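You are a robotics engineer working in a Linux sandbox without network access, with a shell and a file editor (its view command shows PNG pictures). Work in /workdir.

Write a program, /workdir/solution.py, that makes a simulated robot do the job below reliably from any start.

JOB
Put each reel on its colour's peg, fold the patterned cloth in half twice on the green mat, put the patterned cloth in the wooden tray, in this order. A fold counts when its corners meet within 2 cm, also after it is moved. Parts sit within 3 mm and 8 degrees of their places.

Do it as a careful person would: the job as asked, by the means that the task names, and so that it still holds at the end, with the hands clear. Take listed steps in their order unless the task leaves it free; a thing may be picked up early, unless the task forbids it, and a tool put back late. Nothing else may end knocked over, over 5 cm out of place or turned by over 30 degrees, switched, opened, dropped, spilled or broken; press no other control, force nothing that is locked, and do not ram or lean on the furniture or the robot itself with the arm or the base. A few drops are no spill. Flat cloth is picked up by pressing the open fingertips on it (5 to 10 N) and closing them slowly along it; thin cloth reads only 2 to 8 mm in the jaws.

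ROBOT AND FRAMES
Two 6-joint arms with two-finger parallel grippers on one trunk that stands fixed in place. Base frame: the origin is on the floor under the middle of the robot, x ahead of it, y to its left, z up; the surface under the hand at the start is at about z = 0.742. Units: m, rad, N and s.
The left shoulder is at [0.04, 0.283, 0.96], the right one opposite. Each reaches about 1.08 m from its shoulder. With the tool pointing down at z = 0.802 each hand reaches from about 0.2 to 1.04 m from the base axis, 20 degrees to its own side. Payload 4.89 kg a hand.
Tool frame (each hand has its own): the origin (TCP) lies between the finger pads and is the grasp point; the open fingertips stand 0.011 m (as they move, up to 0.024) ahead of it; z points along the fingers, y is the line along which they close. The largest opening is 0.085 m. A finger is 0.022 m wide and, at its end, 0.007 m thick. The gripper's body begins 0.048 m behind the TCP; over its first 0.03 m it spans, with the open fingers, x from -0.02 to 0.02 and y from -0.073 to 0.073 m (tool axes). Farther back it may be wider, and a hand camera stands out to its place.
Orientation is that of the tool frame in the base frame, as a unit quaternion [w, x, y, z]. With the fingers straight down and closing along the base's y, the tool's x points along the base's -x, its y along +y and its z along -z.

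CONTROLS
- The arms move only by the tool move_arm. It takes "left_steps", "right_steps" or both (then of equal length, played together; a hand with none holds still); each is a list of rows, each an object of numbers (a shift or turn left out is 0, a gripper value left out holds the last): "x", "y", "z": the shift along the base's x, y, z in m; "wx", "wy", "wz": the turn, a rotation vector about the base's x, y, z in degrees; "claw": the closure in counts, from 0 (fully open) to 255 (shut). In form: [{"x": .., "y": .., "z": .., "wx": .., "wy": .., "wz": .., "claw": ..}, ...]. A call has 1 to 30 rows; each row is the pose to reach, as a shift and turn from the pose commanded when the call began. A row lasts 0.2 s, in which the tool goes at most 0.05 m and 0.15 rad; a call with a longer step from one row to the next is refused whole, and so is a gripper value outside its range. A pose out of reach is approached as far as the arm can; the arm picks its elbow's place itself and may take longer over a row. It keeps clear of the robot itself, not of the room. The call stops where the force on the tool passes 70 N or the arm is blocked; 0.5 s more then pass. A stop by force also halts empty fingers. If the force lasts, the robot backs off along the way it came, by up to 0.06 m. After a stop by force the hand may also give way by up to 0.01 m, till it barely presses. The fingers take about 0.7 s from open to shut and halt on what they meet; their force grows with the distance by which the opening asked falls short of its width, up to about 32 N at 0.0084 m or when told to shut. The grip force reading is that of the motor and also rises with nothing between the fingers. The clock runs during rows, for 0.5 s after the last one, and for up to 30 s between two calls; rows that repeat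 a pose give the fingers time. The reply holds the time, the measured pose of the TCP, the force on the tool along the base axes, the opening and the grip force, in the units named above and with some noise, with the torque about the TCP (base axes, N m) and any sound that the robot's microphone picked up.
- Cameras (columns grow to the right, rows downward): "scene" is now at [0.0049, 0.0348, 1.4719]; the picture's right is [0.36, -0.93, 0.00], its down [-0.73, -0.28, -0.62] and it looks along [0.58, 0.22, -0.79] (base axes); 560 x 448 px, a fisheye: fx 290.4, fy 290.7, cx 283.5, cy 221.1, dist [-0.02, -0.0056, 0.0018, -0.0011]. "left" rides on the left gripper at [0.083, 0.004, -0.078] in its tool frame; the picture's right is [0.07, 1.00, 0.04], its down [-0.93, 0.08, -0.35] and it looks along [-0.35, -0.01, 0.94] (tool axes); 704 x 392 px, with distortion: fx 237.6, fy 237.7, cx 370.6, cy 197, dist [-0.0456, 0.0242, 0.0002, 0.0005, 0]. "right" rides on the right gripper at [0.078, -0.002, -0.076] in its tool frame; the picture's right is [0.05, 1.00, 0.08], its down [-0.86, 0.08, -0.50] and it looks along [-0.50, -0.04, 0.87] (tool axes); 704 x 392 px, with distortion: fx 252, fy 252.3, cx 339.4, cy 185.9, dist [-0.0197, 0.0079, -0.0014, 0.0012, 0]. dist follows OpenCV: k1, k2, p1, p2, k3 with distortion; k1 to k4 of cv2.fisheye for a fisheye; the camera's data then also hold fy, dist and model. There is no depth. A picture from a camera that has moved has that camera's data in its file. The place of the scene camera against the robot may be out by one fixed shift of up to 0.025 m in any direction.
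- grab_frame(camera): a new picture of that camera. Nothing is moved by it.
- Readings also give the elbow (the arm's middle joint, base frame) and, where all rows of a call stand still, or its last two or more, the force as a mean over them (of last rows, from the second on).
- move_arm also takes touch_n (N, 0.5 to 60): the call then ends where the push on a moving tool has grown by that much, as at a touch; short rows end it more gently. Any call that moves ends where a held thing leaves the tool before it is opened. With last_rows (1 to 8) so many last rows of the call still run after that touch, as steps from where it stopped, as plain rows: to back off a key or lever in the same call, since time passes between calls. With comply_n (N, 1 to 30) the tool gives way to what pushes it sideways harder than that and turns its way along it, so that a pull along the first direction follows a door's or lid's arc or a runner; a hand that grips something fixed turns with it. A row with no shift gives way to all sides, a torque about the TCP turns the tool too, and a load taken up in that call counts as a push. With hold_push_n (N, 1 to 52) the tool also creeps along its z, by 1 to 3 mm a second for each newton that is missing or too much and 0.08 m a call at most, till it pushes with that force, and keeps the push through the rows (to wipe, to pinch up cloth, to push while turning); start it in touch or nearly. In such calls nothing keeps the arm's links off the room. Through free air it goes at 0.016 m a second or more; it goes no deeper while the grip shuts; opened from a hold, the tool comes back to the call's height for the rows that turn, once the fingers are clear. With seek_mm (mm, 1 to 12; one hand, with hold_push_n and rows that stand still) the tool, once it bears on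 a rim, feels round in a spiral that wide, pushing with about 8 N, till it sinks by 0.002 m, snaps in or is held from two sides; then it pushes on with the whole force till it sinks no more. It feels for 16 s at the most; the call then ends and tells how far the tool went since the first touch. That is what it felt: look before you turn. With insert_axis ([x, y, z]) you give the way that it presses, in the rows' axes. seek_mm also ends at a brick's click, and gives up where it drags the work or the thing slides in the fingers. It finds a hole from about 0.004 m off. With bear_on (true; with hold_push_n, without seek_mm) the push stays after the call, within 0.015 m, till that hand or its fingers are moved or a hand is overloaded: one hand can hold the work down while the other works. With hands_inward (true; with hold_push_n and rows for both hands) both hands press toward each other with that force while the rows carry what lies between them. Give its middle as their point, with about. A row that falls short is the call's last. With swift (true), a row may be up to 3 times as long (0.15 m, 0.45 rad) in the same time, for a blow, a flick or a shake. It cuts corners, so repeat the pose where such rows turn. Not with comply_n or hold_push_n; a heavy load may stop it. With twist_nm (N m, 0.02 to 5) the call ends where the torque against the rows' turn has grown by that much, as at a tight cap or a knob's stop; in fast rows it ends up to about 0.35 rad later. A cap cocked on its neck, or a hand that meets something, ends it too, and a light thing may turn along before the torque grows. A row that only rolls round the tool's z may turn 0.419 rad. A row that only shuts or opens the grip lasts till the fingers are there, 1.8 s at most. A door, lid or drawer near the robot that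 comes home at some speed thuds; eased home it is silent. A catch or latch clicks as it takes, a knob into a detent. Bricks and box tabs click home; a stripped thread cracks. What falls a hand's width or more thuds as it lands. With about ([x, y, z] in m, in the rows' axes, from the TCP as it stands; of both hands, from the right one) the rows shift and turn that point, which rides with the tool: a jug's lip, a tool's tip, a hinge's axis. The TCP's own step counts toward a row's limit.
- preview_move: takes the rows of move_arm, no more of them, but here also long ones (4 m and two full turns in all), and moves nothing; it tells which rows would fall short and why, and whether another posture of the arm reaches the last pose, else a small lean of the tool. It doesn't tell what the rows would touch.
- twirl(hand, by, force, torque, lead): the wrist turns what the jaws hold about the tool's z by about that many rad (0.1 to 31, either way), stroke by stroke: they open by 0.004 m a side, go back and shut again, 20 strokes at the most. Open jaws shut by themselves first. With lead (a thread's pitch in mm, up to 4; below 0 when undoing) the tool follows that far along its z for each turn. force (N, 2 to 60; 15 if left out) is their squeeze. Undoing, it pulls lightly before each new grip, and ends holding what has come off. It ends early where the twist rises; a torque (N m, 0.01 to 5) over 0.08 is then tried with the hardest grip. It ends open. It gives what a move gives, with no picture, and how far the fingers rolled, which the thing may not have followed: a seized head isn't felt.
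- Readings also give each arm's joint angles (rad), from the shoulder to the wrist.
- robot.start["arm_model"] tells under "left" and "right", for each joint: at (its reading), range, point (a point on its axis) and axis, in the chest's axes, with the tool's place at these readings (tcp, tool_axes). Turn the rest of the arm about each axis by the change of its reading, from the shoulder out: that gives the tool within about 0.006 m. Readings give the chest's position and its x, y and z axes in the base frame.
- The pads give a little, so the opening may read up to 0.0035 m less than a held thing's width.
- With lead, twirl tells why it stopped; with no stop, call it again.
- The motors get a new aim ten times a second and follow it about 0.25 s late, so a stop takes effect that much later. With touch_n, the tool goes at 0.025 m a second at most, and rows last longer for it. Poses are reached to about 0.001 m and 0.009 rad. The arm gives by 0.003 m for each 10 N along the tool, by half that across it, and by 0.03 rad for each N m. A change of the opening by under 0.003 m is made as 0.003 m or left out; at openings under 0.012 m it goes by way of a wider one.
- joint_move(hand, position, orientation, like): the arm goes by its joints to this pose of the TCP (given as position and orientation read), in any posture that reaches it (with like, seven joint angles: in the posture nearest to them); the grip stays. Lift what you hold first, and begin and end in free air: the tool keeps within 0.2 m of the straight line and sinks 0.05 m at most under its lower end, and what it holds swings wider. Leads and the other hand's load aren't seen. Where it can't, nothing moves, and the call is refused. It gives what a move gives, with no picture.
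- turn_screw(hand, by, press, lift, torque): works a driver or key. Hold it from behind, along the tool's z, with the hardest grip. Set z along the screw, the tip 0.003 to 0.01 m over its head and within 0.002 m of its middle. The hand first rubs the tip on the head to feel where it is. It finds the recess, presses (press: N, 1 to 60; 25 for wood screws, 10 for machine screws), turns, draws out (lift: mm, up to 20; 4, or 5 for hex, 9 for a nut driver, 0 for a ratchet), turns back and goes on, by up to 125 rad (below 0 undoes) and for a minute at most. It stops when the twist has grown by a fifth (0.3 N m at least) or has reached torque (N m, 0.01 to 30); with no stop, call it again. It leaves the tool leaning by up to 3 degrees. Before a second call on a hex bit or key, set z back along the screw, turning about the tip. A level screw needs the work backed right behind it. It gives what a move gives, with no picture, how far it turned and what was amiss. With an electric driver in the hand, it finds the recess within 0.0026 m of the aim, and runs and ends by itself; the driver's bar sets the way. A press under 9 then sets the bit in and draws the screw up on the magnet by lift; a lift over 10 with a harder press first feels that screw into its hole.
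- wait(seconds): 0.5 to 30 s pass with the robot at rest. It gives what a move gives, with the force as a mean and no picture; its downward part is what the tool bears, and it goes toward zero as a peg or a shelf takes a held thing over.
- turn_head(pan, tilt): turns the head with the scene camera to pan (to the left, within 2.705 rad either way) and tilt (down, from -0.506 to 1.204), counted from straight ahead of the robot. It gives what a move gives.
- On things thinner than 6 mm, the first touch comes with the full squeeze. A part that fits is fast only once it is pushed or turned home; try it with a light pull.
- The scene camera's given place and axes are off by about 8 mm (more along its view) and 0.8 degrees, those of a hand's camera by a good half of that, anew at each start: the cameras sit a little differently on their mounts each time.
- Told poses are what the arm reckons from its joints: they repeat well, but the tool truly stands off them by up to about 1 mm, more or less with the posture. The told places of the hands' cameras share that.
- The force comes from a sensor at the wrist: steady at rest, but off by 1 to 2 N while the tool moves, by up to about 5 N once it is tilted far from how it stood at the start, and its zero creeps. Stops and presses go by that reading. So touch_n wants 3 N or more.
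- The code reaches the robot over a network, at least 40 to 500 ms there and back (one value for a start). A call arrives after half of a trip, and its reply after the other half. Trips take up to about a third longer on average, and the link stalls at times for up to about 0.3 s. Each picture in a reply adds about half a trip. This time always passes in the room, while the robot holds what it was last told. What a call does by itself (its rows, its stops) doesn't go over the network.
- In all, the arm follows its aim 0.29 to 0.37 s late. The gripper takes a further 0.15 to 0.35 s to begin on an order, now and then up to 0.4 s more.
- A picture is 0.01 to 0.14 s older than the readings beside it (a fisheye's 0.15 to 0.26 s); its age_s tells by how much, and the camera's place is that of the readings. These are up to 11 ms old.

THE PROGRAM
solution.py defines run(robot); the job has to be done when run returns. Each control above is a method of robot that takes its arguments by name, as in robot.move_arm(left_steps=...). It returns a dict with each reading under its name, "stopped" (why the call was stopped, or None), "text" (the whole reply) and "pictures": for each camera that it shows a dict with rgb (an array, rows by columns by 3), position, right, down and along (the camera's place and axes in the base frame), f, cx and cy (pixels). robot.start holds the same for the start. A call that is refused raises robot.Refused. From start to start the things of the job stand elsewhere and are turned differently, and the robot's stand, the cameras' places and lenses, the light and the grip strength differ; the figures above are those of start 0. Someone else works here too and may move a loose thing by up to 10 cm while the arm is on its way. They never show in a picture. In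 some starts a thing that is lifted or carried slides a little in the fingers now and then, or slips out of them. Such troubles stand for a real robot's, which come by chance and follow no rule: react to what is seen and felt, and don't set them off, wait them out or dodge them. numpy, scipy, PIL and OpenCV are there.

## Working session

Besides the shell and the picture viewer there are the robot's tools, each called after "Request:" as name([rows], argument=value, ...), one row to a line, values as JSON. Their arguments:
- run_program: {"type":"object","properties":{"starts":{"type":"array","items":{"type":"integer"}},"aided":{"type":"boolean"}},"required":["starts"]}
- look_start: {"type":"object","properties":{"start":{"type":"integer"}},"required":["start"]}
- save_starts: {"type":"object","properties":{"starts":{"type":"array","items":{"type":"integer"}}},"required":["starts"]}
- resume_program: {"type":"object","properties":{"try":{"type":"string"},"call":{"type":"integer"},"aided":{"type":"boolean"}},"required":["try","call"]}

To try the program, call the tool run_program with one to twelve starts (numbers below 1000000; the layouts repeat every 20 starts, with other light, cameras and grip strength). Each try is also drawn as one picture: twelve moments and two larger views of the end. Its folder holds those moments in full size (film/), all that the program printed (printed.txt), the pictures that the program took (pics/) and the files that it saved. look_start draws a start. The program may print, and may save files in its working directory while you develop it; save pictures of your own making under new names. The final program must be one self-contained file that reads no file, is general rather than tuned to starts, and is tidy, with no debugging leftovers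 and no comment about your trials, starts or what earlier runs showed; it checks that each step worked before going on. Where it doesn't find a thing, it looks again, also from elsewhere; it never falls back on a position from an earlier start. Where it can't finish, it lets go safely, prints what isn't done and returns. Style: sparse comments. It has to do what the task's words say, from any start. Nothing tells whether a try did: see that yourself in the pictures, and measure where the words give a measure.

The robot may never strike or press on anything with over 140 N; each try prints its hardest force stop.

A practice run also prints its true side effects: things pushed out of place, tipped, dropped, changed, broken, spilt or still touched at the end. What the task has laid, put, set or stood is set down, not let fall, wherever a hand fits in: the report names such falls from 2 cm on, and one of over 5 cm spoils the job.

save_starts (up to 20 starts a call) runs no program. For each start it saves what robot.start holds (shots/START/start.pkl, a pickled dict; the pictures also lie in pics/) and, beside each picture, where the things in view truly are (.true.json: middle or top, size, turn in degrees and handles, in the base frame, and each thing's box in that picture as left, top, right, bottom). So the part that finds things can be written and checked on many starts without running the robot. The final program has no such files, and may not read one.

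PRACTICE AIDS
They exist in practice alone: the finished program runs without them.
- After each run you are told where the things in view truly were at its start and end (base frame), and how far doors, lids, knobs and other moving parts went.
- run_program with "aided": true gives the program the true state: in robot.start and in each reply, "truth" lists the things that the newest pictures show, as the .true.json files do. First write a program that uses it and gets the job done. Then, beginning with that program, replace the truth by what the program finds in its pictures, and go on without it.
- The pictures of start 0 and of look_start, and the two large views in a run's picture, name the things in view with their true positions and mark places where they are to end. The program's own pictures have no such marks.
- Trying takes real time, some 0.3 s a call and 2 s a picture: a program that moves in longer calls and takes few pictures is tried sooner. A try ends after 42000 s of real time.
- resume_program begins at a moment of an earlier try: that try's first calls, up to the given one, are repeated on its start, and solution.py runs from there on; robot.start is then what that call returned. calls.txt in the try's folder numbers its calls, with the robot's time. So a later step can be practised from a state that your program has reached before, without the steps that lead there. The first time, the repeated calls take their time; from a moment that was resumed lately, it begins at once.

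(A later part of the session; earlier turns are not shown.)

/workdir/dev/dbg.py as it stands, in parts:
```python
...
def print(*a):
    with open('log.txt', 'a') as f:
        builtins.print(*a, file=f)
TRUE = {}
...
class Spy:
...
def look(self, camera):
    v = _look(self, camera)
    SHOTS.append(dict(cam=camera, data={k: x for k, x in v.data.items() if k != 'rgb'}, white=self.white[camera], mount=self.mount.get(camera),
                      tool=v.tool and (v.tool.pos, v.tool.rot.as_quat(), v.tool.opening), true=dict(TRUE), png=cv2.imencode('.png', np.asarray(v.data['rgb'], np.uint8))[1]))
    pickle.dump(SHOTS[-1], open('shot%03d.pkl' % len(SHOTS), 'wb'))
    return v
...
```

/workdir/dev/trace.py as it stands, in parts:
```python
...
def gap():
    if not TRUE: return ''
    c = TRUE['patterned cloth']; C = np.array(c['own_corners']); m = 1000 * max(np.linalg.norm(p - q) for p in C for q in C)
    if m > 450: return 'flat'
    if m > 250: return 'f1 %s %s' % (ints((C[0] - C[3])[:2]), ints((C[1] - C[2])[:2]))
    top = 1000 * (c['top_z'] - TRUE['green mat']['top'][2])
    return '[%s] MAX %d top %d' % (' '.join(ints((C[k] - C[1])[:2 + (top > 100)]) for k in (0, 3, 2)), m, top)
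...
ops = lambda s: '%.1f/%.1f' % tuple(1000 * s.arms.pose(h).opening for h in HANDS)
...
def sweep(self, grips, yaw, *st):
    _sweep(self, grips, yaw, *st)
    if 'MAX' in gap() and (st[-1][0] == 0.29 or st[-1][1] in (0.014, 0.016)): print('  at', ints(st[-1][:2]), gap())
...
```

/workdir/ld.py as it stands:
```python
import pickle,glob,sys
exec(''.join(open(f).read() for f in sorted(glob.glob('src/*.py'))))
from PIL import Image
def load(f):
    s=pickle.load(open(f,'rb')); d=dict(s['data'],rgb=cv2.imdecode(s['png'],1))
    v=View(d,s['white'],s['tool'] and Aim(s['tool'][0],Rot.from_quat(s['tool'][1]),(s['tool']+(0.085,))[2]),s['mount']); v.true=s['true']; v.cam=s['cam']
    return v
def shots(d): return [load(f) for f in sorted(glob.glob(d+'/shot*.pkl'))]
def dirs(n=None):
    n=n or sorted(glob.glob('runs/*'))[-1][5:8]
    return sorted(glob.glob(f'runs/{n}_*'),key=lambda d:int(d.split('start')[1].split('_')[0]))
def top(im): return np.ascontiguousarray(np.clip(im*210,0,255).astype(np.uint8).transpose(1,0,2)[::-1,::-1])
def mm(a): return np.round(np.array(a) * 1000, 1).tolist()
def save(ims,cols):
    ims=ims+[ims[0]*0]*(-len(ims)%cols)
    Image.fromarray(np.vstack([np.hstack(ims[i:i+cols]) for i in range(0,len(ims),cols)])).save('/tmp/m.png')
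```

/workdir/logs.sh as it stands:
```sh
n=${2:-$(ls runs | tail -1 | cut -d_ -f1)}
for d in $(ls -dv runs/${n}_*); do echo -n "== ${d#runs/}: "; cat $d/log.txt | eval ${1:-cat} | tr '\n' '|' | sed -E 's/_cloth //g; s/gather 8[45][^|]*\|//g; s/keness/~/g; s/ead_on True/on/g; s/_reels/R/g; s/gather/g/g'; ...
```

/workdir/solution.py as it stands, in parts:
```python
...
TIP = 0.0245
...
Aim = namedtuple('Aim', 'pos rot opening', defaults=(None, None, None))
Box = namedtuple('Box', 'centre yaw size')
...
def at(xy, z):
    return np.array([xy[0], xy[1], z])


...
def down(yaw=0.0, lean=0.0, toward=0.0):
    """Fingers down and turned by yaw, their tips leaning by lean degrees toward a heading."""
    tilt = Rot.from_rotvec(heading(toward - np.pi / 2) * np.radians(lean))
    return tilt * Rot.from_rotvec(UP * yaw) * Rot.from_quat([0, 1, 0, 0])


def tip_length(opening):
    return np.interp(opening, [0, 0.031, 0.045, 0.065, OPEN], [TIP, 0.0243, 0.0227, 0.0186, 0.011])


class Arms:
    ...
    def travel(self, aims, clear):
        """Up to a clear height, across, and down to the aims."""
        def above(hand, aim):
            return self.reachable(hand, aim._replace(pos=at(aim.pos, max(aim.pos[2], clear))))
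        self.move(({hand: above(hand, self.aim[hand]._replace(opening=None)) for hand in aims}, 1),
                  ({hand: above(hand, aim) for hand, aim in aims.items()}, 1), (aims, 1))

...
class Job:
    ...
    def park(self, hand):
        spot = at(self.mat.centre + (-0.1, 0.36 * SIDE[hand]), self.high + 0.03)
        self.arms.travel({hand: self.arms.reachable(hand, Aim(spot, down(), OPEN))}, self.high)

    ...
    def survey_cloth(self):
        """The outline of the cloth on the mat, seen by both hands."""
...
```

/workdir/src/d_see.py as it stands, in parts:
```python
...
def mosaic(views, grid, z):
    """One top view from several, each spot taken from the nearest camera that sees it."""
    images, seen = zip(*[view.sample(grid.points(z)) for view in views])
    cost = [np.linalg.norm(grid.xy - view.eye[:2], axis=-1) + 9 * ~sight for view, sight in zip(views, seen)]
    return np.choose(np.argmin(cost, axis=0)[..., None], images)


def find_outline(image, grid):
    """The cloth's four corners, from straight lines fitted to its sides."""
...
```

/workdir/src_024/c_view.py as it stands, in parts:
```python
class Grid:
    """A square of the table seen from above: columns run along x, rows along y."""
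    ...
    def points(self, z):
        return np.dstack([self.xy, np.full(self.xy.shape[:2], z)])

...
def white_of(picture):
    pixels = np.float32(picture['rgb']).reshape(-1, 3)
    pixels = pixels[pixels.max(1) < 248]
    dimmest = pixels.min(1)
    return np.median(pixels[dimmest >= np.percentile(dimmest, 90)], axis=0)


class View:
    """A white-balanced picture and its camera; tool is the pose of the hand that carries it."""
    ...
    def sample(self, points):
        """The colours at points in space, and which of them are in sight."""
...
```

Request:
run_program(starts=[1000,1003,1004,1005,1007,1011,1013,1016,1018,1019])

```text
start 1000: the program ran to its end; ended at 431 s after 217 calls; force stops 0; side effects: none; picture: runs/028_start1000/film.png
truly, at the start (base frame, m): blue thread reel middle [0.511, -0.238, 0.764], turned 43.0 degrees; yellow thread reel middle [0.513, -0.086, 0.764], turned -180.0 degrees; red thread reel middle [0.533, -0.286, 0.764], turned -100.0 degrees; patterned cloth middle [0.649, 0.188, 0.745], its own corners [[0.844, 0.025, 0.744], [0.814, 0.38, 0.744], [0.455, 0.352, 0.744], [0.485, -0.006, 0.744]], 100% lying open; green mat top [0.665, 0.164, 0.744], turned 87.0 degrees; order tray top [0.73, -0.232, 0.748], turned -92.0 degrees; reel holder middle [0.453, -0.223, 0.764], turned -96.0 degrees; wooden tray middle [0.73, -0.232, 0.758], turned -92.0 degrees
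truly, at the end (base frame, m): blue thread reel middle [0.459, -0.164, 0.776], turned 91.0 degrees; yellow thread reel middle [0.453, -0.224, 0.776], turned 126.0 degrees; red thread reel middle [0.447, -0.283, 0.776], turned -17.0 degrees; patterned cloth middle [0.725, -0.227, 0.751], its own corners [[0.639, -0.147, 0.749], [0.641, -0.149, 0.748], [0.647, -0.134, 0.748], [0.645, -0.145, 0.749]], 23% lying open; green mat top [0.665, 0.164, 0.744], turned 87.0 degrees; order tray top [0.73, -0.232, 0.748], turned -92.0 degrees; wooden tray middle [0.73, -0.232, 0.758], turned -92.0 degrees; teal t-shirt middle [0.673, 0.628, 0.768], its own corners (two of the hem, then the upper outer ends) [[0.69, 0.619, 0.743], [0.659, 0.679, 0.744], [0.639, 0.716, 0.748], [0.736, 0.552, 0.743]], the middle of its top edge [0.678, 0.743, 0.744], 24% lying open; reel holder middle [0.453, -0.223, 0.764], turned -96.0 degrees

start 1003: the program ran to its end; ended at 361 s after 227 calls; force stops 0; side effects: none; picture: runs/028_start1003/film.png
truly, at the start (base frame, m): blue thread reel middle [0.664, -0.271, 0.755], turned 95.0 degrees; yellow thread reel middle [0.63, -0.125, 0.755], turned -1.0 degrees; red thread reel middle [0.651, -0.188, 0.755], turned 104.0 degrees; patterned cloth middle [0.785, 0.15, 0.736], its own corners [[0.971, -0.022, 0.735], [0.96, 0.334, 0.735], [0.6, 0.324, 0.735], [0.612, -0.036, 0.735]], 100% lying open; green mat top [0.765, 0.145, 0.735], turned 92.0 degrees; order tray top [0.861, -0.249, 0.738], turned -99.0 degrees; reel holder middle [0.59, -0.267, 0.755], turned -78.0 degrees; wooden tray middle [0.861, -0.249, 0.748], turned -99.0 degrees
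truly, at the end (base frame, m): blue thread reel middle [0.578, -0.206, 0.768], turned 59.0 degrees; yellow thread reel middle [0.59, -0.267, 0.768], turned -36.0 degrees; red thread reel middle [0.604, -0.328, 0.768], turned 92.0 degrees; patterned cloth middle [0.86, -0.238, 0.741], its own corners [[0.789, -0.141, 0.74], [0.79, -0.147, 0.738], [0.79, -0.14, 0.739], [0.789, -0.141, 0.739]], 23% lying open; green mat top [0.765, 0.145, 0.735], turned 92.0 degrees; order tray top [0.861, -0.249, 0.738], turned -99.0 degrees; wooden tray middle [0.861, -0.249, 0.748], turned -99.0 degrees; teal t-shirt middle [0.734, 0.608, 0.759], its own corners (two of the hem, then the upper outer ends) [[0.752, 0.601, 0.734], [0.715, 0.658, 0.734], [0.692, 0.693, 0.738], [0.803, 0.538, 0.734]], the middle of its top edge [0.728, 0.723, 0.734], 24% lying open; reel holder middle [0.59, -0.267, 0.755], turned -78.0 degrees; glue bottle middle [1.026, 0.523, 0.82], turned -136.0 degrees

start 1004: the program ran to its end; ended at 414 s after 221 calls; force stops 0; side effects: none; picture: runs/028_start1004/film.png
truly, at the start (base frame, m): blue thread reel middle [0.48, -0.326, 0.756], turned -170.0 degrees; yellow thread reel middle [0.597, -0.225, 0.756], turned 92.0 degrees; red thread reel middle [0.514, -0.054, 0.756], turned -139.0 degrees; patterned cloth middle [0.686, 0.193, 0.739], its own corners [[0.883, 0.033, 0.738], [0.849, 0.388, 0.738], [0.49, 0.355, 0.738], [0.524, -0.003, 0.738]], 100% lying open; green mat top [0.709, 0.191, 0.738], turned 87.0 degrees; order tray top [0.77, -0.222, 0.741], turned -100.0 degrees; wooden tray middle [0.77, -0.222, 0.752], turned -100.0 degrees; reel holder middle [0.485, -0.194, 0.756], turned -87.0 degrees
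truly, at the end (base frame, m): blue thread reel middle [0.482, -0.14, 0.767], turned 136.0 degrees; yellow thread reel middle [0.485, -0.195, 0.767], turned 39.0 degrees; red thread reel middle [0.489, -0.249, 0.767], turned 167.0 degrees; patterned cloth middle [0.77, -0.202, 0.744], its own corners [[0.703, -0.106, 0.744], [0.705, -0.105, 0.742], [0.706, -0.099, 0.742], [0.702, -0.107, 0.742]], 23% lying open; green mat top [0.709, 0.191, 0.738], turned 87.0 degrees; order tray top [0.77, -0.222, 0.741], turned -100.0 degrees; wooden tray middle [0.77, -0.222, 0.752], turned -100.0 degrees; teal t-shirt middle [0.72, 0.655, 0.762], its own corners (two of the hem, then the upper outer ends) [[0.737, 0.647, 0.737], [0.706, 0.707, 0.737], [0.686, 0.744, 0.741], [0.782, 0.579, 0.737]], the middle of its top edge [0.725, 0.77, 0.737], 24% lying open; spray bottle middle [0.951, 0.601, 0.871], turned 45.0 degrees; reel holder middle [0.485, -0.194, 0.756], turned -87.0 degrees

start 1005: the program ran to its end; ended at 449 s after 228 calls; force stops 0; side effects: none; picture: runs/028_start1005/film.png
truly, at the start (base frame, m): blue thread reel middle [0.62, -0.15, 0.769], turned -14.0 degrees; yellow thread reel middle [0.698, -0.206, 0.769], turned 22.0 degrees; red thread reel middle [0.672, -0.262, 0.769], turned -8.0 degrees; patterned cloth middle [0.833, 0.081, 0.749], its own corners [[1.003, -0.107, 0.748], [1.023, 0.249, 0.748], [0.663, 0.27, 0.748], [0.643, -0.089, 0.748]], 100% lying open; green mat top [0.814, 0.082, 0.748], turned 84.0 degrees; order tray top [0.868, -0.332, 0.751], turned -85.0 degrees; reel holder middle [0.58, -0.289, 0.769], turned -108.0 degrees
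truly, at the end (base frame, m): blue thread reel middle [0.599, -0.229, 0.782], turned 16.0 degrees; yellow thread reel middle [0.581, -0.288, 0.782], turned 58.0 degrees; red thread reel middle [0.561, -0.348, 0.782], turned 18.0 degrees; patterned cloth middle [0.866, -0.334, 0.754], its own corners [[0.776, -0.256, 0.753], [0.784, -0.255, 0.752], [0.786, -0.244, 0.752], [0.776, -0.258, 0.752]], 23% lying open; green mat top [0.814, 0.082, 0.748], turned 84.0 degrees; order tray top [0.868, -0.332, 0.751], turned -85.0 degrees; glue bottle middle [0.649, 0.53, 0.834], turned -61.0 degrees; wooden tray middle [0.868, -0.332, 0.762], turned -85.0 degrees; teal t-shirt middle [0.848, 0.545, 0.772], its own corners (two of the hem, then the upper outer ends) [[0.865, 0.536, 0.747], [0.836, 0.597, 0.747], [0.818, 0.635, 0.751], [0.906, 0.466, 0.747]], the middle of its top edge [0.858, 0.66, 0.748], 24% lying open; spray bottle middle [1.034, 0.508, 0.881], turned -169.0 degrees; reel holder middle [0.58, -0.289, 0.769], turned -108.0 degrees

start 1007: the program ran to its end; ended at 395 s after 242 calls; force stops 0; side effects: none; picture: runs/028_start1007/film.png
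truly, at the start (base frame, m): blue thread reel middle [0.631, -0.308, 0.76], turned 126.0 degrees; yellow thread reel middle [0.63, -0.049, 0.76], turned 78.0 degrees; red thread reel middle [0.637, -0.209, 0.76], turned -101.0 degrees; patterned cloth middle [0.782, 0.22, 0.741], its own corners [[0.969, 0.049, 0.741], [0.956, 0.405, 0.741], [0.596, 0.393, 0.741], [0.61, 0.034, 0.741]], 100% lying open; green mat top [0.759, 0.205, 0.74], turned 90.0 degrees; order tray top [0.805, -0.187, 0.743], turned -86.0 degrees; wooden tray middle [0.805, -0.187, 0.753], turned -86.0 degrees; reel holder middle [0.56, -0.179, 0.76], turned -80.0 degrees
truly, at the end (base frame, m): blue thread reel middle [0.55, -0.12, 0.772], turned 84.0 degrees; yellow thread reel middle [0.561, -0.179, 0.772], turned 36.0 degrees; red thread reel middle [0.571, -0.237, 0.772], turned -143.0 degrees; patterned cloth middle [0.793, 0.305, 0.743], its own corners [[0.72, 0.395, 0.742], [0.726, 0.401, 0.741], [0.722, 0.405, 0.741], [0.721, 0.398, 0.742]], 23% lying open; green mat top [0.759, 0.205, 0.74], turned 90.0 degrees; order tray top [0.805, -0.187, 0.743], turned -86.0 degrees; teal t-shirt middle [0.749, 0.669, 0.764], its own corners (two of the hem, then the upper outer ends) [[0.766, 0.661, 0.74], [0.732, 0.719, 0.74], [0.711, 0.756, 0.744], [0.814, 0.596, 0.739]], the middle of its top edge [0.748, 0.784, 0.74], 24% lying open; wooden tray middle [0.805, -0.187, 0.753], turned -86.0 degrees; reel holder middle [0.561, -0.179, 0.76], turned -80.0 degrees
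Not done: cloth in the tray (the fingers do not hold the cloth).

start 1011: the program ran to its end; ended at 494 s after 259 calls; force stops 0; side effects: none; picture: runs/028_start1011/film.png
truly, at the start (base frame, m): blue thread reel middle [0.537, -0.279, 0.761], turned 87.0 degrees; yellow thread reel middle [0.49, -0.426, 0.761], turned 171.0 degrees; red thread reel middle [0.517, -0.359, 0.761], turned -63.0 degrees; patterned cloth middle [0.656, 0.022, 0.743], its own corners [[0.828, -0.165, 0.742], [0.845, 0.191, 0.742], [0.485, 0.209, 0.742], [0.469, -0.15, 0.742]], 100% lying open; green mat top [0.664, 0.051, 0.742], turned 85.0 degrees; order tray top [0.7, -0.332, 0.745], turned -99.0 degrees; reel holder middle [0.437, -0.323, 0.761], turned -95.0 degrees; wooden tray middle [0.7, -0.332, 0.756], turned -99.0 degrees
truly, at the end (base frame, m): blue thread reel middle [0.441, -0.265, 0.773], turned 141.0 degrees; yellow thread reel middle [0.436, -0.322, 0.773], turned -141.0 degrees; red thread reel middle [0.431, -0.381, 0.773], turned -15.0 degrees; patterned cloth middle [0.764, 0.123, 0.744], its own corners [[0.701, 0.222, 0.743], [0.7, 0.224, 0.742], [0.706, 0.233, 0.743], [0.706, 0.224, 0.743]], 24% lying open; green mat top [0.664, 0.051, 0.742], turned 85.0 degrees; order tray top [0.7, -0.332, 0.745], turned -99.0 degrees; wooden tray middle [0.7, -0.332, 0.756], turned -99.0 degrees; teal t-shirt middle [0.693, 0.515, 0.766], its own corners (two of the hem, then the upper outer ends) [[0.71, 0.505, 0.741], [0.681, 0.566, 0.741], [0.663, 0.604, 0.745], [0.752, 0.436, 0.741]], the middle of its top edge [0.702, 0.629, 0.741], 24% lying open; reel holder middle [0.437, -0.323, 0.761], turned -95.0 degrees
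Not done: cloth in the tray (the fingers do not hold the cloth).

start 1013: the program ran to its end; ended at 428 s after 215 calls; force stops 0; side effects: none; picture: runs/028_start1013/film.png
truly, at the start (base frame, m): blue thread reel middle [0.512, -0.167, 0.76], turned 139.0 degrees; yellow thread reel middle [0.515, -0.294, 0.76], turned -11.0 degrees; red thread reel middle [0.486, -0.4, 0.76], turned 39.0 degrees; patterned cloth middle [0.703, 0.082, 0.742], its own corners [[0.893, -0.086, 0.742], [0.874, 0.269, 0.742], [0.515, 0.252, 0.742], [0.533, -0.107, 0.742]], 100% lying open; green mat top [0.683, 0.089, 0.742], turned 85.0 degrees; order tray top [0.69, -0.302, 0.745], turned -97.0 degrees; reel holder middle [0.45, -0.286, 0.76], turned -101.0 degrees; wooden tray middle [0.69, -0.302, 0.754], turned -97.0 degrees
truly, at the end (base frame, m): blue thread reel middle [0.461, -0.231, 0.772], turned -173.0 degrees; yellow thread reel middle [0.45, -0.287, 0.772], turned 43.0 degrees; red thread reel middle [0.439, -0.342, 0.772], turned 87.0 degrees; patterned cloth middle [0.69, -0.29, 0.747], its own corners [[0.613, -0.201, 0.747], [0.624, -0.197, 0.745], [0.62, -0.192, 0.745], [0.615, -0.197, 0.746]], 23% lying open; green mat top [0.683, 0.089, 0.742], turned 85.0 degrees; order tray top [0.69, -0.302, 0.745], turned -97.0 degrees; wooden tray middle [0.69, -0.302, 0.754], turned -97.0 degrees; teal t-shirt middle [0.714, 0.552, 0.765], its own corners (two of the hem, then the upper outer ends) [[0.731, 0.542, 0.741], [0.702, 0.604, 0.741], [0.684, 0.642, 0.745], [0.773, 0.473, 0.74]], the middle of its top edge [0.724, 0.666, 0.741], 24% lying open; spray bottle middle [1.009, -0.379, 0.874], turned -51.0 degrees; reel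 holder middle [0.45, -0.287, 0.76], turned -101.0 degrees

start 1016: the program ran to its end; ended at 406 s after 215 calls; force stops 0; side effects: none; picture: runs/028_start1016/film.png
truly, at the start (base frame, m): blue thread reel middle [0.678, -0.112, 0.76], turned -13.0 degrees; yellow thread reel middle [0.694, -0.024, 0.76], turned -53.0 degrees; red thread reel middle [0.661, -0.283, 0.76], turned 4.0 degrees; patterned cloth middle [0.76, 0.255, 0.741], its own corners [[0.955, 0.092, 0.741], [0.925, 0.448, 0.741], [0.566, 0.419, 0.741], [0.596, 0.061, 0.741]], 100% lying open; green mat top [0.762, 0.237, 0.741], turned 95.0 degrees; order tray top [0.858, -0.146, 0.744], turned -81.0 degrees; reel holder middle [0.606, -0.164, 0.76], turned -70.0 degrees; wooden tray middle [0.858, -0.146, 0.754], turned -81.0 degrees
truly, at the end (base frame, m): blue thread reel middle [0.586, -0.107, 0.773], turned -43.0 degrees; yellow thread reel middle [0.606, -0.164, 0.773], turned -67.0 degrees; red thread reel middle [0.627, -0.22, 0.773], turned -20.0 degrees; patterned cloth middle [0.862, -0.156, 0.747], its own corners [[0.76, -0.101, 0.745], [0.77, -0.088, 0.744], [0.789, -0.055, 0.744], [0.787, -0.067, 0.744]], 24% lying open; green mat top [0.762, 0.237, 0.741], turned 95.0 degrees; order tray top [0.858, -0.146, 0.744], turned -81.0 degrees; wooden tray middle [0.858, -0.146, 0.754], turned -81.0 degrees; teal t-shirt middle [0.709, 0.698, 0.764], its own corners (two of the hem, then the upper outer ends) [[0.727, 0.692, 0.74], [0.688, 0.747, 0.74], [0.663, 0.781, 0.744], [0.781, 0.631, 0.739]], the middle of its top edge [0.698, 0.812, 0.74], 24% lying open; spray bottle middle [0.911, 0.675, 0.873], turned 131.0 degrees; reel holder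 middle [0.606, -0.164, 0.76], turned -70.0 degrees

start 1018: the program ran to its end; ended at 456 s after 244 calls; force stops 0; side effects: none; picture: runs/028_start1018/film.png
truly, at the start (base frame, m): blue thread reel middle [0.624, -0.299, 0.762], turned 177.0 degrees; yellow thread reel middle [0.695, -0.226, 0.762], turned 150.0 degrees; red thread reel middle [0.646, -0.027, 0.762], turned -31.0 degrees; patterned cloth middle [0.823, 0.25, 0.743], its own corners [[1.006, 0.075, 0.743], [1.0, 0.431, 0.743], [0.64, 0.426, 0.743], [0.647, 0.066, 0.743]], 100% lying open; green mat top [0.82, 0.226, 0.743], turned 91.0 degrees; order tray top [0.895, -0.16, 0.746], turned -78.0 degrees; reel holder middle [0.631, -0.169, 0.762], turned -88.0 degrees; wooden tray middle [0.895, -0.16, 0.756], turned -78.0 degrees
truly, at the end (base frame, m): blue thread reel middle [0.63, -0.11, 0.774], turned -138.0 degrees; yellow thread reel middle [0.631, -0.168, 0.774], turned -156.0 degrees; red thread reel middle [0.633, -0.226, 0.774], turned 17.0 degrees; patterned cloth middle [0.897, -0.146, 0.75], its own corners [[0.795, -0.083, 0.746], [0.805, -0.076, 0.746], [0.805, -0.069, 0.746], [0.81, -0.073, 0.747]], 22% lying open; green mat top [0.82, 0.226, 0.743], turned 91.0 degrees; order tray top [0.895, -0.16, 0.746], turned -78.0 degrees; wooden tray middle [0.895, -0.16, 0.756], turned -78.0 degrees; teal t-shirt middle [0.798, 0.69, 0.766], its own corners (two of the hem, then the upper outer ends) [[0.815, 0.682, 0.742], [0.78, 0.74, 0.742], [0.758, 0.776, 0.746], [0.865, 0.618, 0.741]], the middle of its top edge [0.794, 0.804, 0.742], 24% lying open; glue bottle middle [0.981, 0.641, 0.828], turned 102.0 degrees; reel holder middle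 [0.631, -0.169, 0.762], turned -88.0 degrees

start 1019: the program ran to its end; ended at 413 s after 215 calls; force stops 0; side effects: none; picture: runs/028_start1019/film.png
truly, at the start (base frame, m): blue thread reel middle [0.705, -0.34, 0.764], turned -109.0 degrees; yellow thread reel middle [0.682, -0.424, 0.764], turned 121.0 degrees; red thread reel middle [0.689, -0.203, 0.764], turned 140.0 degrees; patterned cloth middle [0.831, 0.058, 0.744], its own corners [[0.99, -0.139, 0.744], [1.03, 0.215, 0.744], [0.672, 0.257, 0.744], [0.632, -0.101, 0.744]], 100% lying open; green mat top [0.818, 0.044, 0.743], turned 87.0 degrees; order tray top [0.875, -0.336, 0.746], turned -98.0 degrees; reel holder middle [0.611, -0.342, 0.764], turned -87.0 degrees; wooden tray middle [0.875, -0.336, 0.756], turned -98.0 degrees
truly, at the end (base frame, m): blue thread reel middle [0.608, -0.28, 0.777], turned -156.0 degrees; yellow thread reel middle [0.611, -0.343, 0.777], turned 73.0 degrees; red thread reel middle [0.614, -0.405, 0.777], turned 92.0 degrees; patterned cloth middle [0.872, -0.33, 0.748], its own corners [[0.795, -0.239, 0.747], [0.799, -0.239, 0.746], [0.796, -0.236, 0.747], [0.798, -0.238, 0.747]], 23% lying open; green mat top [0.818, 0.044, 0.743], turned 87.0 degrees; order tray top [0.875, -0.336, 0.746], turned -98.0 degrees; wooden tray middle [0.875, -0.336, 0.756], turned -98.0 degrees; teal t-shirt middle [0.828, 0.508, 0.767], its own corners (two of the hem, then the upper outer ends) [[0.845, 0.5, 0.742], [0.814, 0.559, 0.743], [0.794, 0.597, 0.747], [0.89, 0.432, 0.742]], the middle of its top edge [0.833, 0.623, 0.743], 24% lying open; glue bottle middle [1.049, 0.436, 0.829], turned 18.0 degrees; reel holder middle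 [0.611, -0.342, 0.764], turned -87.0 degrees
```

```bash
cd /workdir && ls runs/028_start1007/pics | tail -12 | tr '\n' ' '; cat runs/028_start1007/pics/$(ls runs/028_start1007/pics | grep json | tail -1) | head -c 500; cat > t8.py <<'E'
from ld import *
import json
def pics(d):
    out=[]
    F=sorted(glob.glob(d+'/pics/*.png')); W={}
    for f in F:
        cam=f[:-4].split('_')[-1]
        try: j=json.load(open(f[:-4]+'.json'))
        except Exception: continue
        j['rgb']=np.array(Image.open(f).convert('RGB')); W.setdefault(cam,white_of(j))
        v=View(j,W[cam]); v.cam=cam; v.f=f; out.append(v)
    return out
if __name__=='__main__':
    ims=[]
    for s in sys.argv[2:]:
        V=pics(f'runs/{sys.argv[1]}_start{s}'); P=[V[k:k+2] for k in range(14,len(V)-1) if (V[k].cam,V[k+1].cam)==('left','right') and abs(V[k].eye[2]-V[k+1].eye[2])<0.03 and V[k].eye[2]>1.05]
        row=[]
        for p in P[2:8]:
            c=(p[0].eye+p[1].eye)/2; g=Grid(c,0.36,0.0015); o=find_outline(mosaic(p,g,0.745),g)
            row.append(top(p[1].sample(Grid(o.centre,0.19,0.0015).points(0.745))[0]))
        ims+=row+[row[0]*0]*(6-len(row))
    save(ims,6)
E
python3 t8.py 028 1007 1011 1016
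```

```text
254_right.json 254_right.png 257_right.json 257_right.png 266_left.json 266_left.png 268_right.json 268_right.png 273_right.json 273_right.png 276_right.json 276_right.png {"position": [0.7571, -0.1873, 1.0912], "right": [0.0156, 0.9996, 0.0229], "down": [0.7683, -0.0266, 0.6396], "along": [0.64, 0.0076, -0.7683], "f": 253.7, "cx": 341.9, "cy": 184.2, "fy": 252.6, "dist": [-0.0848, 0.0187, 0.0001, 0.0025, 0], "model": "radial", "age_s": 0.034}
```

View /tmp/m.png

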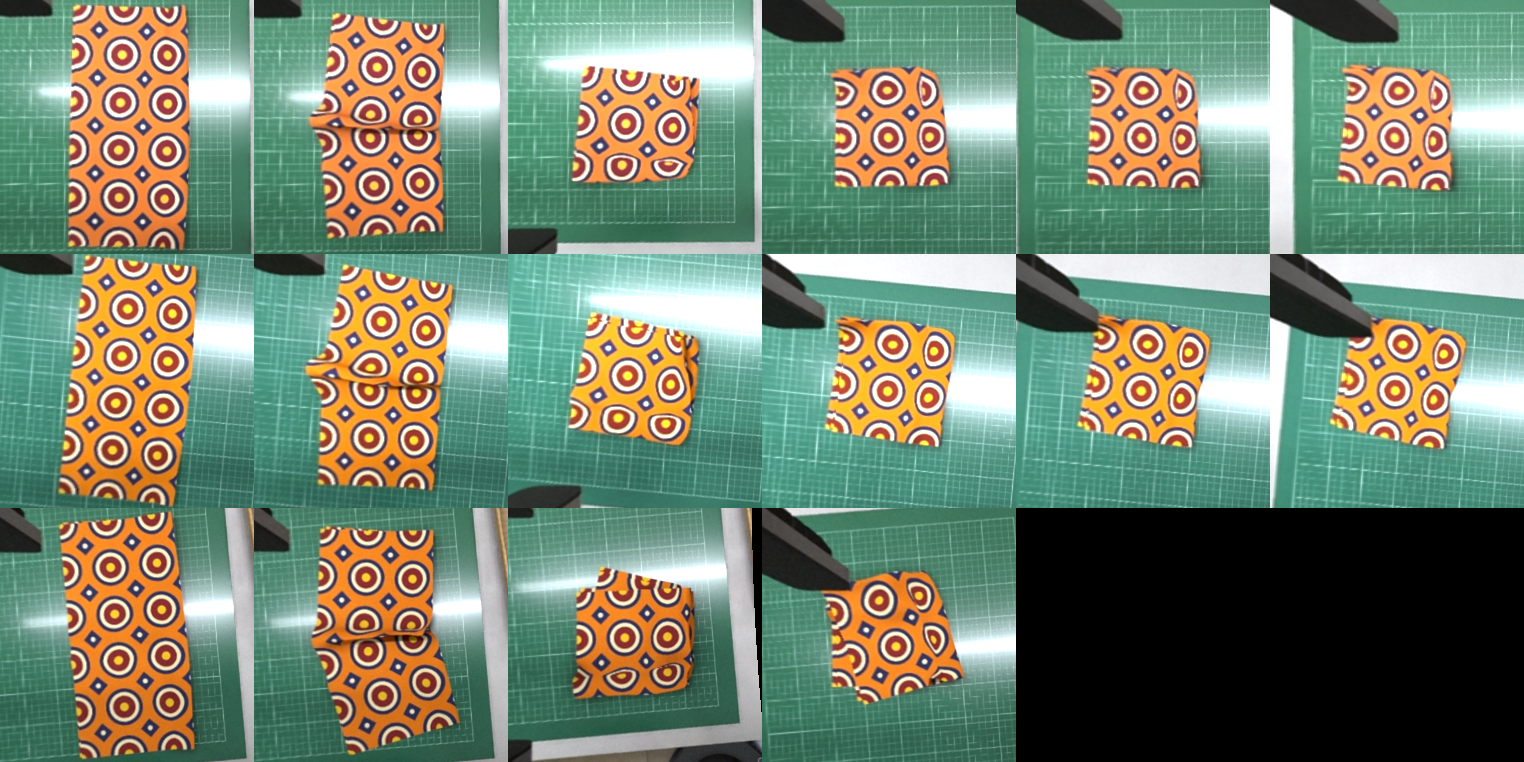

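```bash
cd /workdir && for k in 9 12 13 14 15 16; do echo "#### e$k"; cat dev/e$k.py | cut -c1-190; done | head -150; grep -n "" runs/028_start1007/calls.txt | awk '{print $2,$4}' | sed -n '165,215p' | nl -v165 -w1 -s: | tr '\n' ' '; echo;  awk '{print $1":"$2,$4}' runs/028_start1011/calls.txt | sed -n '195,225p' | tr '\n' ' '
```

```text
#### e9

def lay(b, P, Y, u, t1, s0, travel, hang, zend=0.012):
    path(b, P, Y, u, [(0, 0.03, 0, 3, None), (0, hang + 0.025, 0, 6, None)], 'lift')
    path(b, P, Y, u, [(s0, hang + 0.015, t1, 7, None)], 'ready')
    e = s0 - travel; c, s = np.cos(np.radians(t1)), np.sin(np.radians(t1))
    path(b, P, Y, u, [(s0, hang + 0.003, t1, 1, None), (s0 - travel * 0.3, hang - 0.025, t1, 3, None), (s0 - travel * 0.6, hang - 0.06, t1, 3, None), (e, zend, t1, 6, None)], 'lay')
    path(b, P, Y, u, [(e, zend + 0.004, t1, 3, 0.016), (e - 0.05 * s, zend + 0.004 + 0.05 * c, t1, 3, 0.016), (e + 0.05, 0.08, 0, 7, 0.085)], 'off')

def run(robot):
    b = Bot(robot)
    w, side, n, wig = [
      (0.072, 0.036, 14, 0.0003),
      (0.072, 0.018, 14, 0.001),
      (0.085, 0.03, 16, 0.0006),
      (0.06, 0.03, 4, 0.0),
      (0.048, 0.03, 10, 0.0006),
      (0.066, 0.045, 14, 0.0006),
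      ][variant(robot)]
    C = corners(b); c = C.mean(0)
    u = C[0] + C[1] - C[2] - C[3]; u /= np.linalg.norm(u); v = np.cross(Z, u)
    yaw = np.arctan2(u[1], u[0])
    Y = dict(left=yaw - np.pi / 2, right=yaw + np.pi / 2)
    P = dict(left=c + v * (0.18 - side), right=c - v * (0.18 - side))
    pinch(b, P, {h: down(Y[h]) for h in P}, w, 7, n, wig)
    b.look('right')
    lay(b, P, Y, u, 45, 0.1, 0.25, 0.18 - w / 2)
    b.go('right', P['right'] - u * 0.1 - v * 0.04 + Z * 0.07)
    b.look('right')
    b.go('right', P['right'] - u * 0.1 + v * 0.1 + Z * 0.2)
    b.look('right')
#### e12

def run(robot):
    b = Bot(robot)
    k = variant(robot); mode = k % 3
    st = [(0.036, 0.012), (0.04, 0)]
    side = 0.032; hang = 0.148
    T = things(robot.start)['order tray']
    C = corners(b); c = C.mean(0)
    u = C[0] + C[1] - C[2] - C[3]; u /= np.linalg.norm(u); v = np.cross(Z, u)
    yaw = np.arctan2(u[1], u[0])
    Y = dict(left=yaw - np.pi / 2, right=yaw + np.pi / 2)
    P = dict(left=c + v * (0.18 - side), right=c - v * (0.18 - side))
    pinch2(b, P, {h: down(Y[h]) for h in P}, st)
    path(b, P, Y, u, [(0, 0.03, 0, 3, None), (0, hang + 0.05, 0, 6, None)], None)
    E = {h: P[h] - u * 0.13 for h in P}
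    lay(b, E, Y, u, hang, mode); off(b, E, Y, u)
    C = corners(b); z = c[2]
    v = C[1] + C[2] - C[0] - C[3]; v[2] = 0; v /= np.linalg.norm(v); u = np.cross(v, Z); yaw = np.arctan2(u[1], u[0])
    c = C.mean(0) - u * (0.09 if k < 3 else 0.075); c[2] = z
    b.go('left', c + v * 0.35 + Z * 0.25, down(yaw - np.pi / 2))
    Y = dict(right=yaw); P = dict(right=c)
    pinch2(b, P, {h: down(Y[h]) for h in P}, st)
    path(b, P, Y, v, [(0, 0.03, 0, 3, None), (0, hang + 0.05, 0, 6, None)], None)
    E = {h: P[h] - v * 0.09 for h in P}
    lay(b, E, Y, v, hang, mode); off(b, E, Y, v)
    b.look('right')
    w = 0.05
    P = dict(right=E['right'] - v * (0.032 + 0.008 - w / 2))
    pinch2(b, P, {h: down(Y[h]) for h in P}, [(w, 0)], cam='right')
    hang = 0.14
    path(b, P, Y, v, [(0.02, 0.04, 0, 3, None), (0.1, hang + 0.08, 0, 8, None)], 'lift')
    b.look('right')
    a = (np.radians(T['yaw']) + np.pi / 4) % (np.pi / 2) - np.pi / 4; u = np.array([np.cos(a), np.sin(a), 0]); half = T['size'][0] / 2
    Y = dict(right=a + np.pi / 2); P = dict(right=np.array(T['top']))
    path(b, P, Y, u, [(half + 0.03, hang + 0.08, 30, None, None), (half + 0.03, hang + 0.025, 30, 3, None)], 'ready')
    e = half - 0.03 - hang
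    path(b, P, Y, u, [(half - 0.03, hang - 0.01, 30, 3, None), (half - 0.1, hang - 0.07, 30, 4, None), (e, 0.012, 30, 5, None)], 'lay')
    b.look('right')
    off(b, dict(right=P['right'] + u * e), Y, u, 30)
    b.go('right', P['right'] + Z * 0.12)
    b.look('right')
#### e13

def run(robot):
    b = Bot(robot)
    k = variant(robot)
    st = [(0.036, 0.012), (0.04, 0)]
    side = 0.032; hang = 0.148
    M = np.array(things(robot.start)['green mat']['top'])
    C = corners(b); c = C.mean(0)
    u = C[0] + C[1] - C[2] - C[3]; u /= np.linalg.norm(u); v = np.cross(Z, u)
    yaw = np.arctan2(u[1], u[0])
    Y = dict(left=yaw - np.pi / 2, right=yaw + np.pi / 2)
    P = dict(left=c + v * (0.18 - side), right=c - v * (0.18 - side))
    pinch2(b, P, {h: down(Y[h]) for h in P}, st)
    path(b, P, Y, u, [(0, 0.03, 0, 3, None), (0, hang + 0.05, 0, 6, None)], None)
    E = {h: P[h] - u * (0.13 if k < 2 else 0.06) for h in P}
    lay(b, E, Y, u, hang, 45 if k else 0); off(b, E, Y, u)
    C = corners(b); z = c[2]
    v = C[1] + C[2] - C[0] - C[3]; v[2] = 0; v /= np.linalg.norm(v); u = np.cross(v, Z); yaw = np.arctan2(u[1], u[0])
    c = C.mean(0) - u * 0.089; c[2] = z
    if k < 2:
        b.go('left', c + v * 0.35 + Z * 0.25, down(yaw - np.pi / 2))
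        Y = dict(right=yaw); P = dict(right=c)
        pinch2(b, P, {h: down(Y[h]) for h in P}, st)
        path(b, P, Y, v, [(0, 0.03, 0, 3, None), (0, hang + 0.05, 0, 10, None)], 'lift')
        E = {h: P[h] - v * 0.13 for h in P}
        lay(b, E, Y, v, hang, [0, -25][k]); off(b, E, Y, v)
    else:
        if k % 2 == 0:
            b.go('left', c + v * 0.35 + Z * 0.15, down(yaw - np.pi / 2))
            Q = dict(right=c); R = dict(right=down(yaw)); sg = 1
        else:
            Q = dict(right=c - v * 0.11, left=c + v * 0.11); R = dict(right=down(yaw + np.pi / 2), left=down(yaw - np.pi / 2)); sg = 1
        b.go2({h: (Q[h] + Z * 0.06, R[h], 0) for h in Q})
        b.go2({h: (Q[h] + Z * 0.025, R[h], 0) for h in Q})
        for h in Q: b.go(h, Q[h], touch_n=3)
        T = [Rot.from_rotvec(Z * a) for a in np.linspace(0, sg * np.pi / 2, 21)]
        b.play({h: [(c + t.apply(b.cmd[h][0] - c), t * R[h], None) for t in T[:1] * 2 + T] for h in Q}, hold_push_n=4); extra(b)
        b.go2({h: (b.cmd[h][0] + Z * 0.08, None, None) for h in Q}); log(b, 'turned'); print(*gap(b))
        if k % 2: b.play({h: [(c + t.inv().apply(b.cmd[h][0] - c), t.inv() * b.cmd[h][1], None) for t in T] for h in Q})
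        C = corners(b)
        u = C[0] + C[3] - C[1] - C[2]; u[2] = 0; u /= np.linalg.norm(u); v = np.cross(Z, u); yaw = np.arctan2(u[1], u[0])
        c = C.mean(0) - v * 0.089; c[2] = z
        Y = dict(left=yaw - np.pi / 2, right=yaw + np.pi / 2)
        P = dict(left=c + v * 0.06, right=c - v * 0.06)
        TILT.update(left=8 * (k > 3), right=8 * (k > 3))
        pinch2(b, P, {h: rot(Y, h, 0, 0) for h in P}, st)
        path(b, P, Y, u, [(0, 0.03, 0, 3, None), (0, hang + 0.05, 0, 6, None)], 'lift')
        E = {h: P[h] - u * 0.1 for h in P}
        lay(b, E, Y, u, hang, 30); off(b, E, Y, u)
        b.look('left')
    b.look('right')
#### e14

def run(robot):
    b = Bot(robot)
    k = variant(robot)
    c, u, v, yaw = fold1_turn(b, robot)
    st, push, dl, dr = [
      ([(0.036, 0.012), (0.04, 0.012), (0.03, 0)], 6, 0.06, 0.06),
      ([(0.036, 0.012), (0.04, 0.012), (0.02, 0)], 2.5, 0.06, 0.06),
      ([(0.036, 0.012), (0.04, 0.012), (0.016, 0)], 6, 0.06, 0.06),
      ([(0.044, 0.02), (0.05, 0.02), (0.04, 0)], 4, 0.06, 0.06),
      ([(0.036, 0.012), (0.05, 0.02), (0.04, 0)], 4, 0.07, 0.045),
      ([(0.04, 0.02), (0.06, 0.03), (0.04, 0)], 4, 0.07, 0.045),
    ][k]
    hang = 0.18 - sum(a - e for a, e in st) / 2
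    Y = dict(left=yaw - np.pi / 2, right=yaw + np.pi / 2)
    P = dict(left=c + v * dl, right=c - v * dr)
    pinch2(b, P, {h: rot(Y, h, 0, 0) for h in P}, st, push, cam='left')
    path(b, P, Y, u, [(0, 0.03, 0, 3, None), (0, hang + 0.05, 0, 6, None)], 'lift')
    b.look('left')
    E = {h: P[h] - u * 0.1 for h in P}
    lay(b, E, Y, u, hang, 30); off(b, E, Y, u)
    b.look('left')
#### e15

165:253.2 wait 166:253.2 grab_frame 167:254.3 wait 168:254.3 grab_frame 169:256.7 move_arm 170:257.7 wait 171:257.8 grab_frame 172:259.9 move_arm 173:262.0 move_arm 174:272.2 move_arm 175:273.6 move_arm 176:275.5 move_arm 177:277.8 move_arm 178:281.4 move_arm 179:284.1 move_arm 180:286.5 move_arm 181:287.6 wait 182:287.6 grab_frame 183:288.7 wait 184:288.8 grab_frame 185:292.5 move_arm 186:294.8 move_arm 187:295.8 wait 188:295.9 grab_frame 189:297.9 move_arm 190:303.0 move_arm 191:304.0 move_arm 192:308.3 move_arm 193:309.4 wait 194:309.4 grab_frame 195:310.5 wait 196:310.6 grab_frame 197:314.2 move_arm 198:317.7 move_arm 199:318.8 wait 200:318.8 grab_frame 201:320.5 move_arm 202:321.6 wait 203:321.6 grab_frame 204:324.5 move_arm 205:329.0 move_arm 206:331.1 move_arm 207:332.9 move_arm 208:334.2 move_arm 209:338.6 move_arm 210:339.7 wait 211:339.8 grab_frame 212:340.8 wait 213:340.9 grab_frame 214:344.6 move_arm 215:348.0 move_arm 
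195:373.0 move_arm 196:375.8 move_arm 197:378.9 move_arm 198:380.0 wait 199:380.2 grab_frame 200:381.4 wait 201:381.5 grab_frame 202:385.4 move_arm 203:387.8 move_arm 204:389.0 wait 205:389.1 grab_frame 206:391.3 move_arm 207:396.5 move_arm 208:397.7 move_arm 209:402.2 move_arm 210:403.3 wait 211:403.4 grab_frame 212:404.7 wait 213:404.8 grab_frame 214:408.7 move_arm 215:412.3 move_arm 216:413.4 wait 217:413.6 grab_frame 218:415.4 move_arm 219:416.5 wait 220:416.7 grab_frame 221:419.6 move_arm 222:424.2 move_arm 223:426.4 move_arm 224:428.2 move_arm 225:429.6 move_arm 
```

```bash
cd /workdir && cat > t7.py <<'E'
from t8 import *
M=dict(zip((1000,1003,1004,1005,1007,1011,1013,1016,1018,1019),(744,735,738,748,740,742,742,741,743,743)))
for s,m in M.items():
    V=pics('runs/028_start%d'%s); L=[v for v in V if v.cam=='left']
    print(s,'%.1f'%(1000*(0.744+L[6].eye[2]-L[1].eye[2])-m),end='; ')
E
python3 t7.py
cat > dev/res.py <<'E'

def resumed(robot):
    spy = Spy(robot)
    robot.start['pictures'] = {c: spy.grab_frame(camera=c)['pictures'][c] for c in ('left', 'right', 'scene')}
    job = Job(spy); m = TRUE['green mat']; t = TRUE['wooden tray']
    box = lambda x, key: Box(np.array(x[key][:2]), (np.radians(x['yaw']) + np.pi / 4) % (np.pi / 2) - np.pi / 4, np.array(x['size'][:2]))
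    job.mat, job.tray = box(m, 'top'), box(t, 'centre'); job.mat_top = m['top'][2]; job.table = job.mat_top - 0.002
    return job
def watch(job, spot):
    """left camera low beside a spot, looking along +x"""
    job.arms.travel({'left': Aim(at(spot + (-0.17, 0.12), job.table + 0.07), down(1.2, 55, 0))}, job.table + 0.2)
E
cat > dev/g1.py <<'E'

def run(robot):
    job = resumed(robot); arms = job.arms
    cloth = job.survey_cloth(); print(TRUE['patterned cloth'])
    edge, yaw = cloth.middle['right'], cloth.yaw + np.pi / 2
    job.park('right'); job.park('left'); watch(job, edge)
    grips = {'right': Aim(at(edge, job.mat_top - 0.0015), down(yaw - np.pi / 2, 12, yaw - np.pi / 2))}
    sin, cos = np.sin(np.radians(50)), np.cos(np.radians(50))
    def tip(ahead, height, opening, rows):
        short = TIP - tip_length(opening)
        return (ahead + opening / 2 * cos + short * sin, height + (opening / 2 + 0.009) * sin - short * cos, 50, rows, opening)
    job.sweep(grips, yaw, (-0.02, 0.2, 50, 1, 0.05), tip(-0.02, 0.04, 0.05, 3))
    for h in (0.0045, 0.003, 0.0015):
        job.sweep(grips, yaw, tip(-0.02, h, 0.05, 2)); print(h, job.robot.wait(seconds=0.5)['right_wrist_force'])
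    for st in (tip(-0.02, 0, 0.05, 4), tip(0.005, 0, 0.05, 3), tip(0.021, 0, 0.05, 2), tip(0.029, 0, 0.03, 3), tip(0.045, 0, 0, 8), (0.03, 0.03, 50, 3)):
        job.sweep(grips, yaw, st); arms.look('left'); print(arms.reading['right_wrist_force'], ops(job), gap())
E
cat src/*.py dev/dbg.py dev/trace.py dev/res.py dev/g1.py > solution.py
```

```text
1000 -0.2; 1003 -0.6; 1004 -0.8; 1005 -1.3; 1007 1.7; 1011 -1.0; 1013 -0.1; 1016 0.8; 1018 -1.4; 1019 0.5; 
```

Request:
resume_program(try="028_start1007", call=192, aided=true)

```text
start 1007: the program ran to its end; ended at 348 s after 36 calls; force stops 0; side effects: none; picture: runs/029_start1007/film.png
truly, at the start (base frame, m): blue thread reel middle [0.631, -0.308, 0.76], turned 126.0 degrees; yellow thread reel middle [0.63, -0.049, 0.76], turned 78.0 degrees; red thread reel middle [0.637, -0.209, 0.76], turned -101.0 degrees; patterned cloth middle [0.782, 0.22, 0.741], its own corners [[0.969, 0.049, 0.741], [0.956, 0.405, 0.741], [0.596, 0.393, 0.741], [0.61, 0.034, 0.741]], 100% lying open; green mat top [0.759, 0.205, 0.74], turned 90.0 degrees; order tray top [0.805, -0.187, 0.743], turned -86.0 degrees; wooden tray middle [0.805, -0.187, 0.753], turned -86.0 degrees; reel holder middle [0.56, -0.179, 0.76], turned -80.0 degrees
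truly, at the end (base frame, m): blue thread reel middle [0.55, -0.12, 0.772], turned 84.0 degrees; yellow thread reel middle [0.561, -0.179, 0.772], turned 36.0 degrees; red thread reel middle [0.571, -0.237, 0.772], turned -143.0 degrees; patterned cloth middle [0.78, 0.231, 0.743], its own corners [[0.698, 0.312, 0.742], [0.703, 0.318, 0.741], [0.699, 0.322, 0.741], [0.699, 0.315, 0.742]], 23% lying open; green mat top [0.759, 0.205, 0.74], turned 90.0 degrees; wooden tray middle [0.805, -0.187, 0.753], turned -86.0 degrees; reel holder middle [0.561, -0.179, 0.76], turned -80.0 degrees
```

```bash
cd /workdir && bash logs.sh; cat > t9.py <<'E'
from ld import *
V=[v for v in shots(dirs()[0]) if v.cam==sys.argv[1]][-int(sys.argv[2]):]
x0,x1,y0,y1=map(int,sys.argv[3:7]) if len(sys.argv)>3 else (100,600,0,392)
save([cv2.resize(np.clip(v.data['rgb'][y0:y1,x0:x1]*1.3,0,255).astype(np.uint8),None,fx=500/(x1-x0),fy=500/(x1-x0)) for v in V],3)
E
python3 t9.py left 6
```

```text
== 029_start1007: 156,169,179,180 0.96 [-5,-8 -4,-4 -4,3] MAX 11 top 20|{'name': 'patterned cloth', 'centre': [0.777, 0.202, 0.743], 'corners': [[0.691, 0.289, 0.741], [0.694, 0.118, 0.745], [0.854, 0.136, 0.743], [0.865, 0.285, 0.741]], 'top_z': 0.76, 'own_corners': [[0.69, 0.278, 0.742], [0.695, 0.286, 0.741], [0.691, 0.289, 0.741], [0.691, 0.282, 0.742]], 'lies_open': 0.24}|0.0045 [-1.7, 1.4, -0.4]|0.003 [-1.4, 1.4, -0.3]|0.0015 [-1.6, 1.4, 0.1]|[-1.5, 1.7, -0.1] 85.3/50.4 [-5,-8 -4,-4 -4,3] MAX 11 top 20|[-1.7, 1.0, -0.6] 85.3/50.4 [-5,-7 -4,-4 -4,3] MAX 10 top 20|[-1.3, 1.4, -0.4] 85.3/50.4 [-5,-7 -3,-4 -3,3] MAX 10 top 20|[-1.3, 1.0, 0.5] 85.3/30.4 [-5,-7 -4,-4 -4,3] MAX 10 top 20|[-1.8, 0.8, 0.1] 85.3/0.0 [-5,-7 -4,-4 -4,3] MAX 10 top 20|[-1.7, 1.1, -0.7] 85.3/0.0 [-5,-6 -4,-3 -4,4] MAX 10 top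 20|
```

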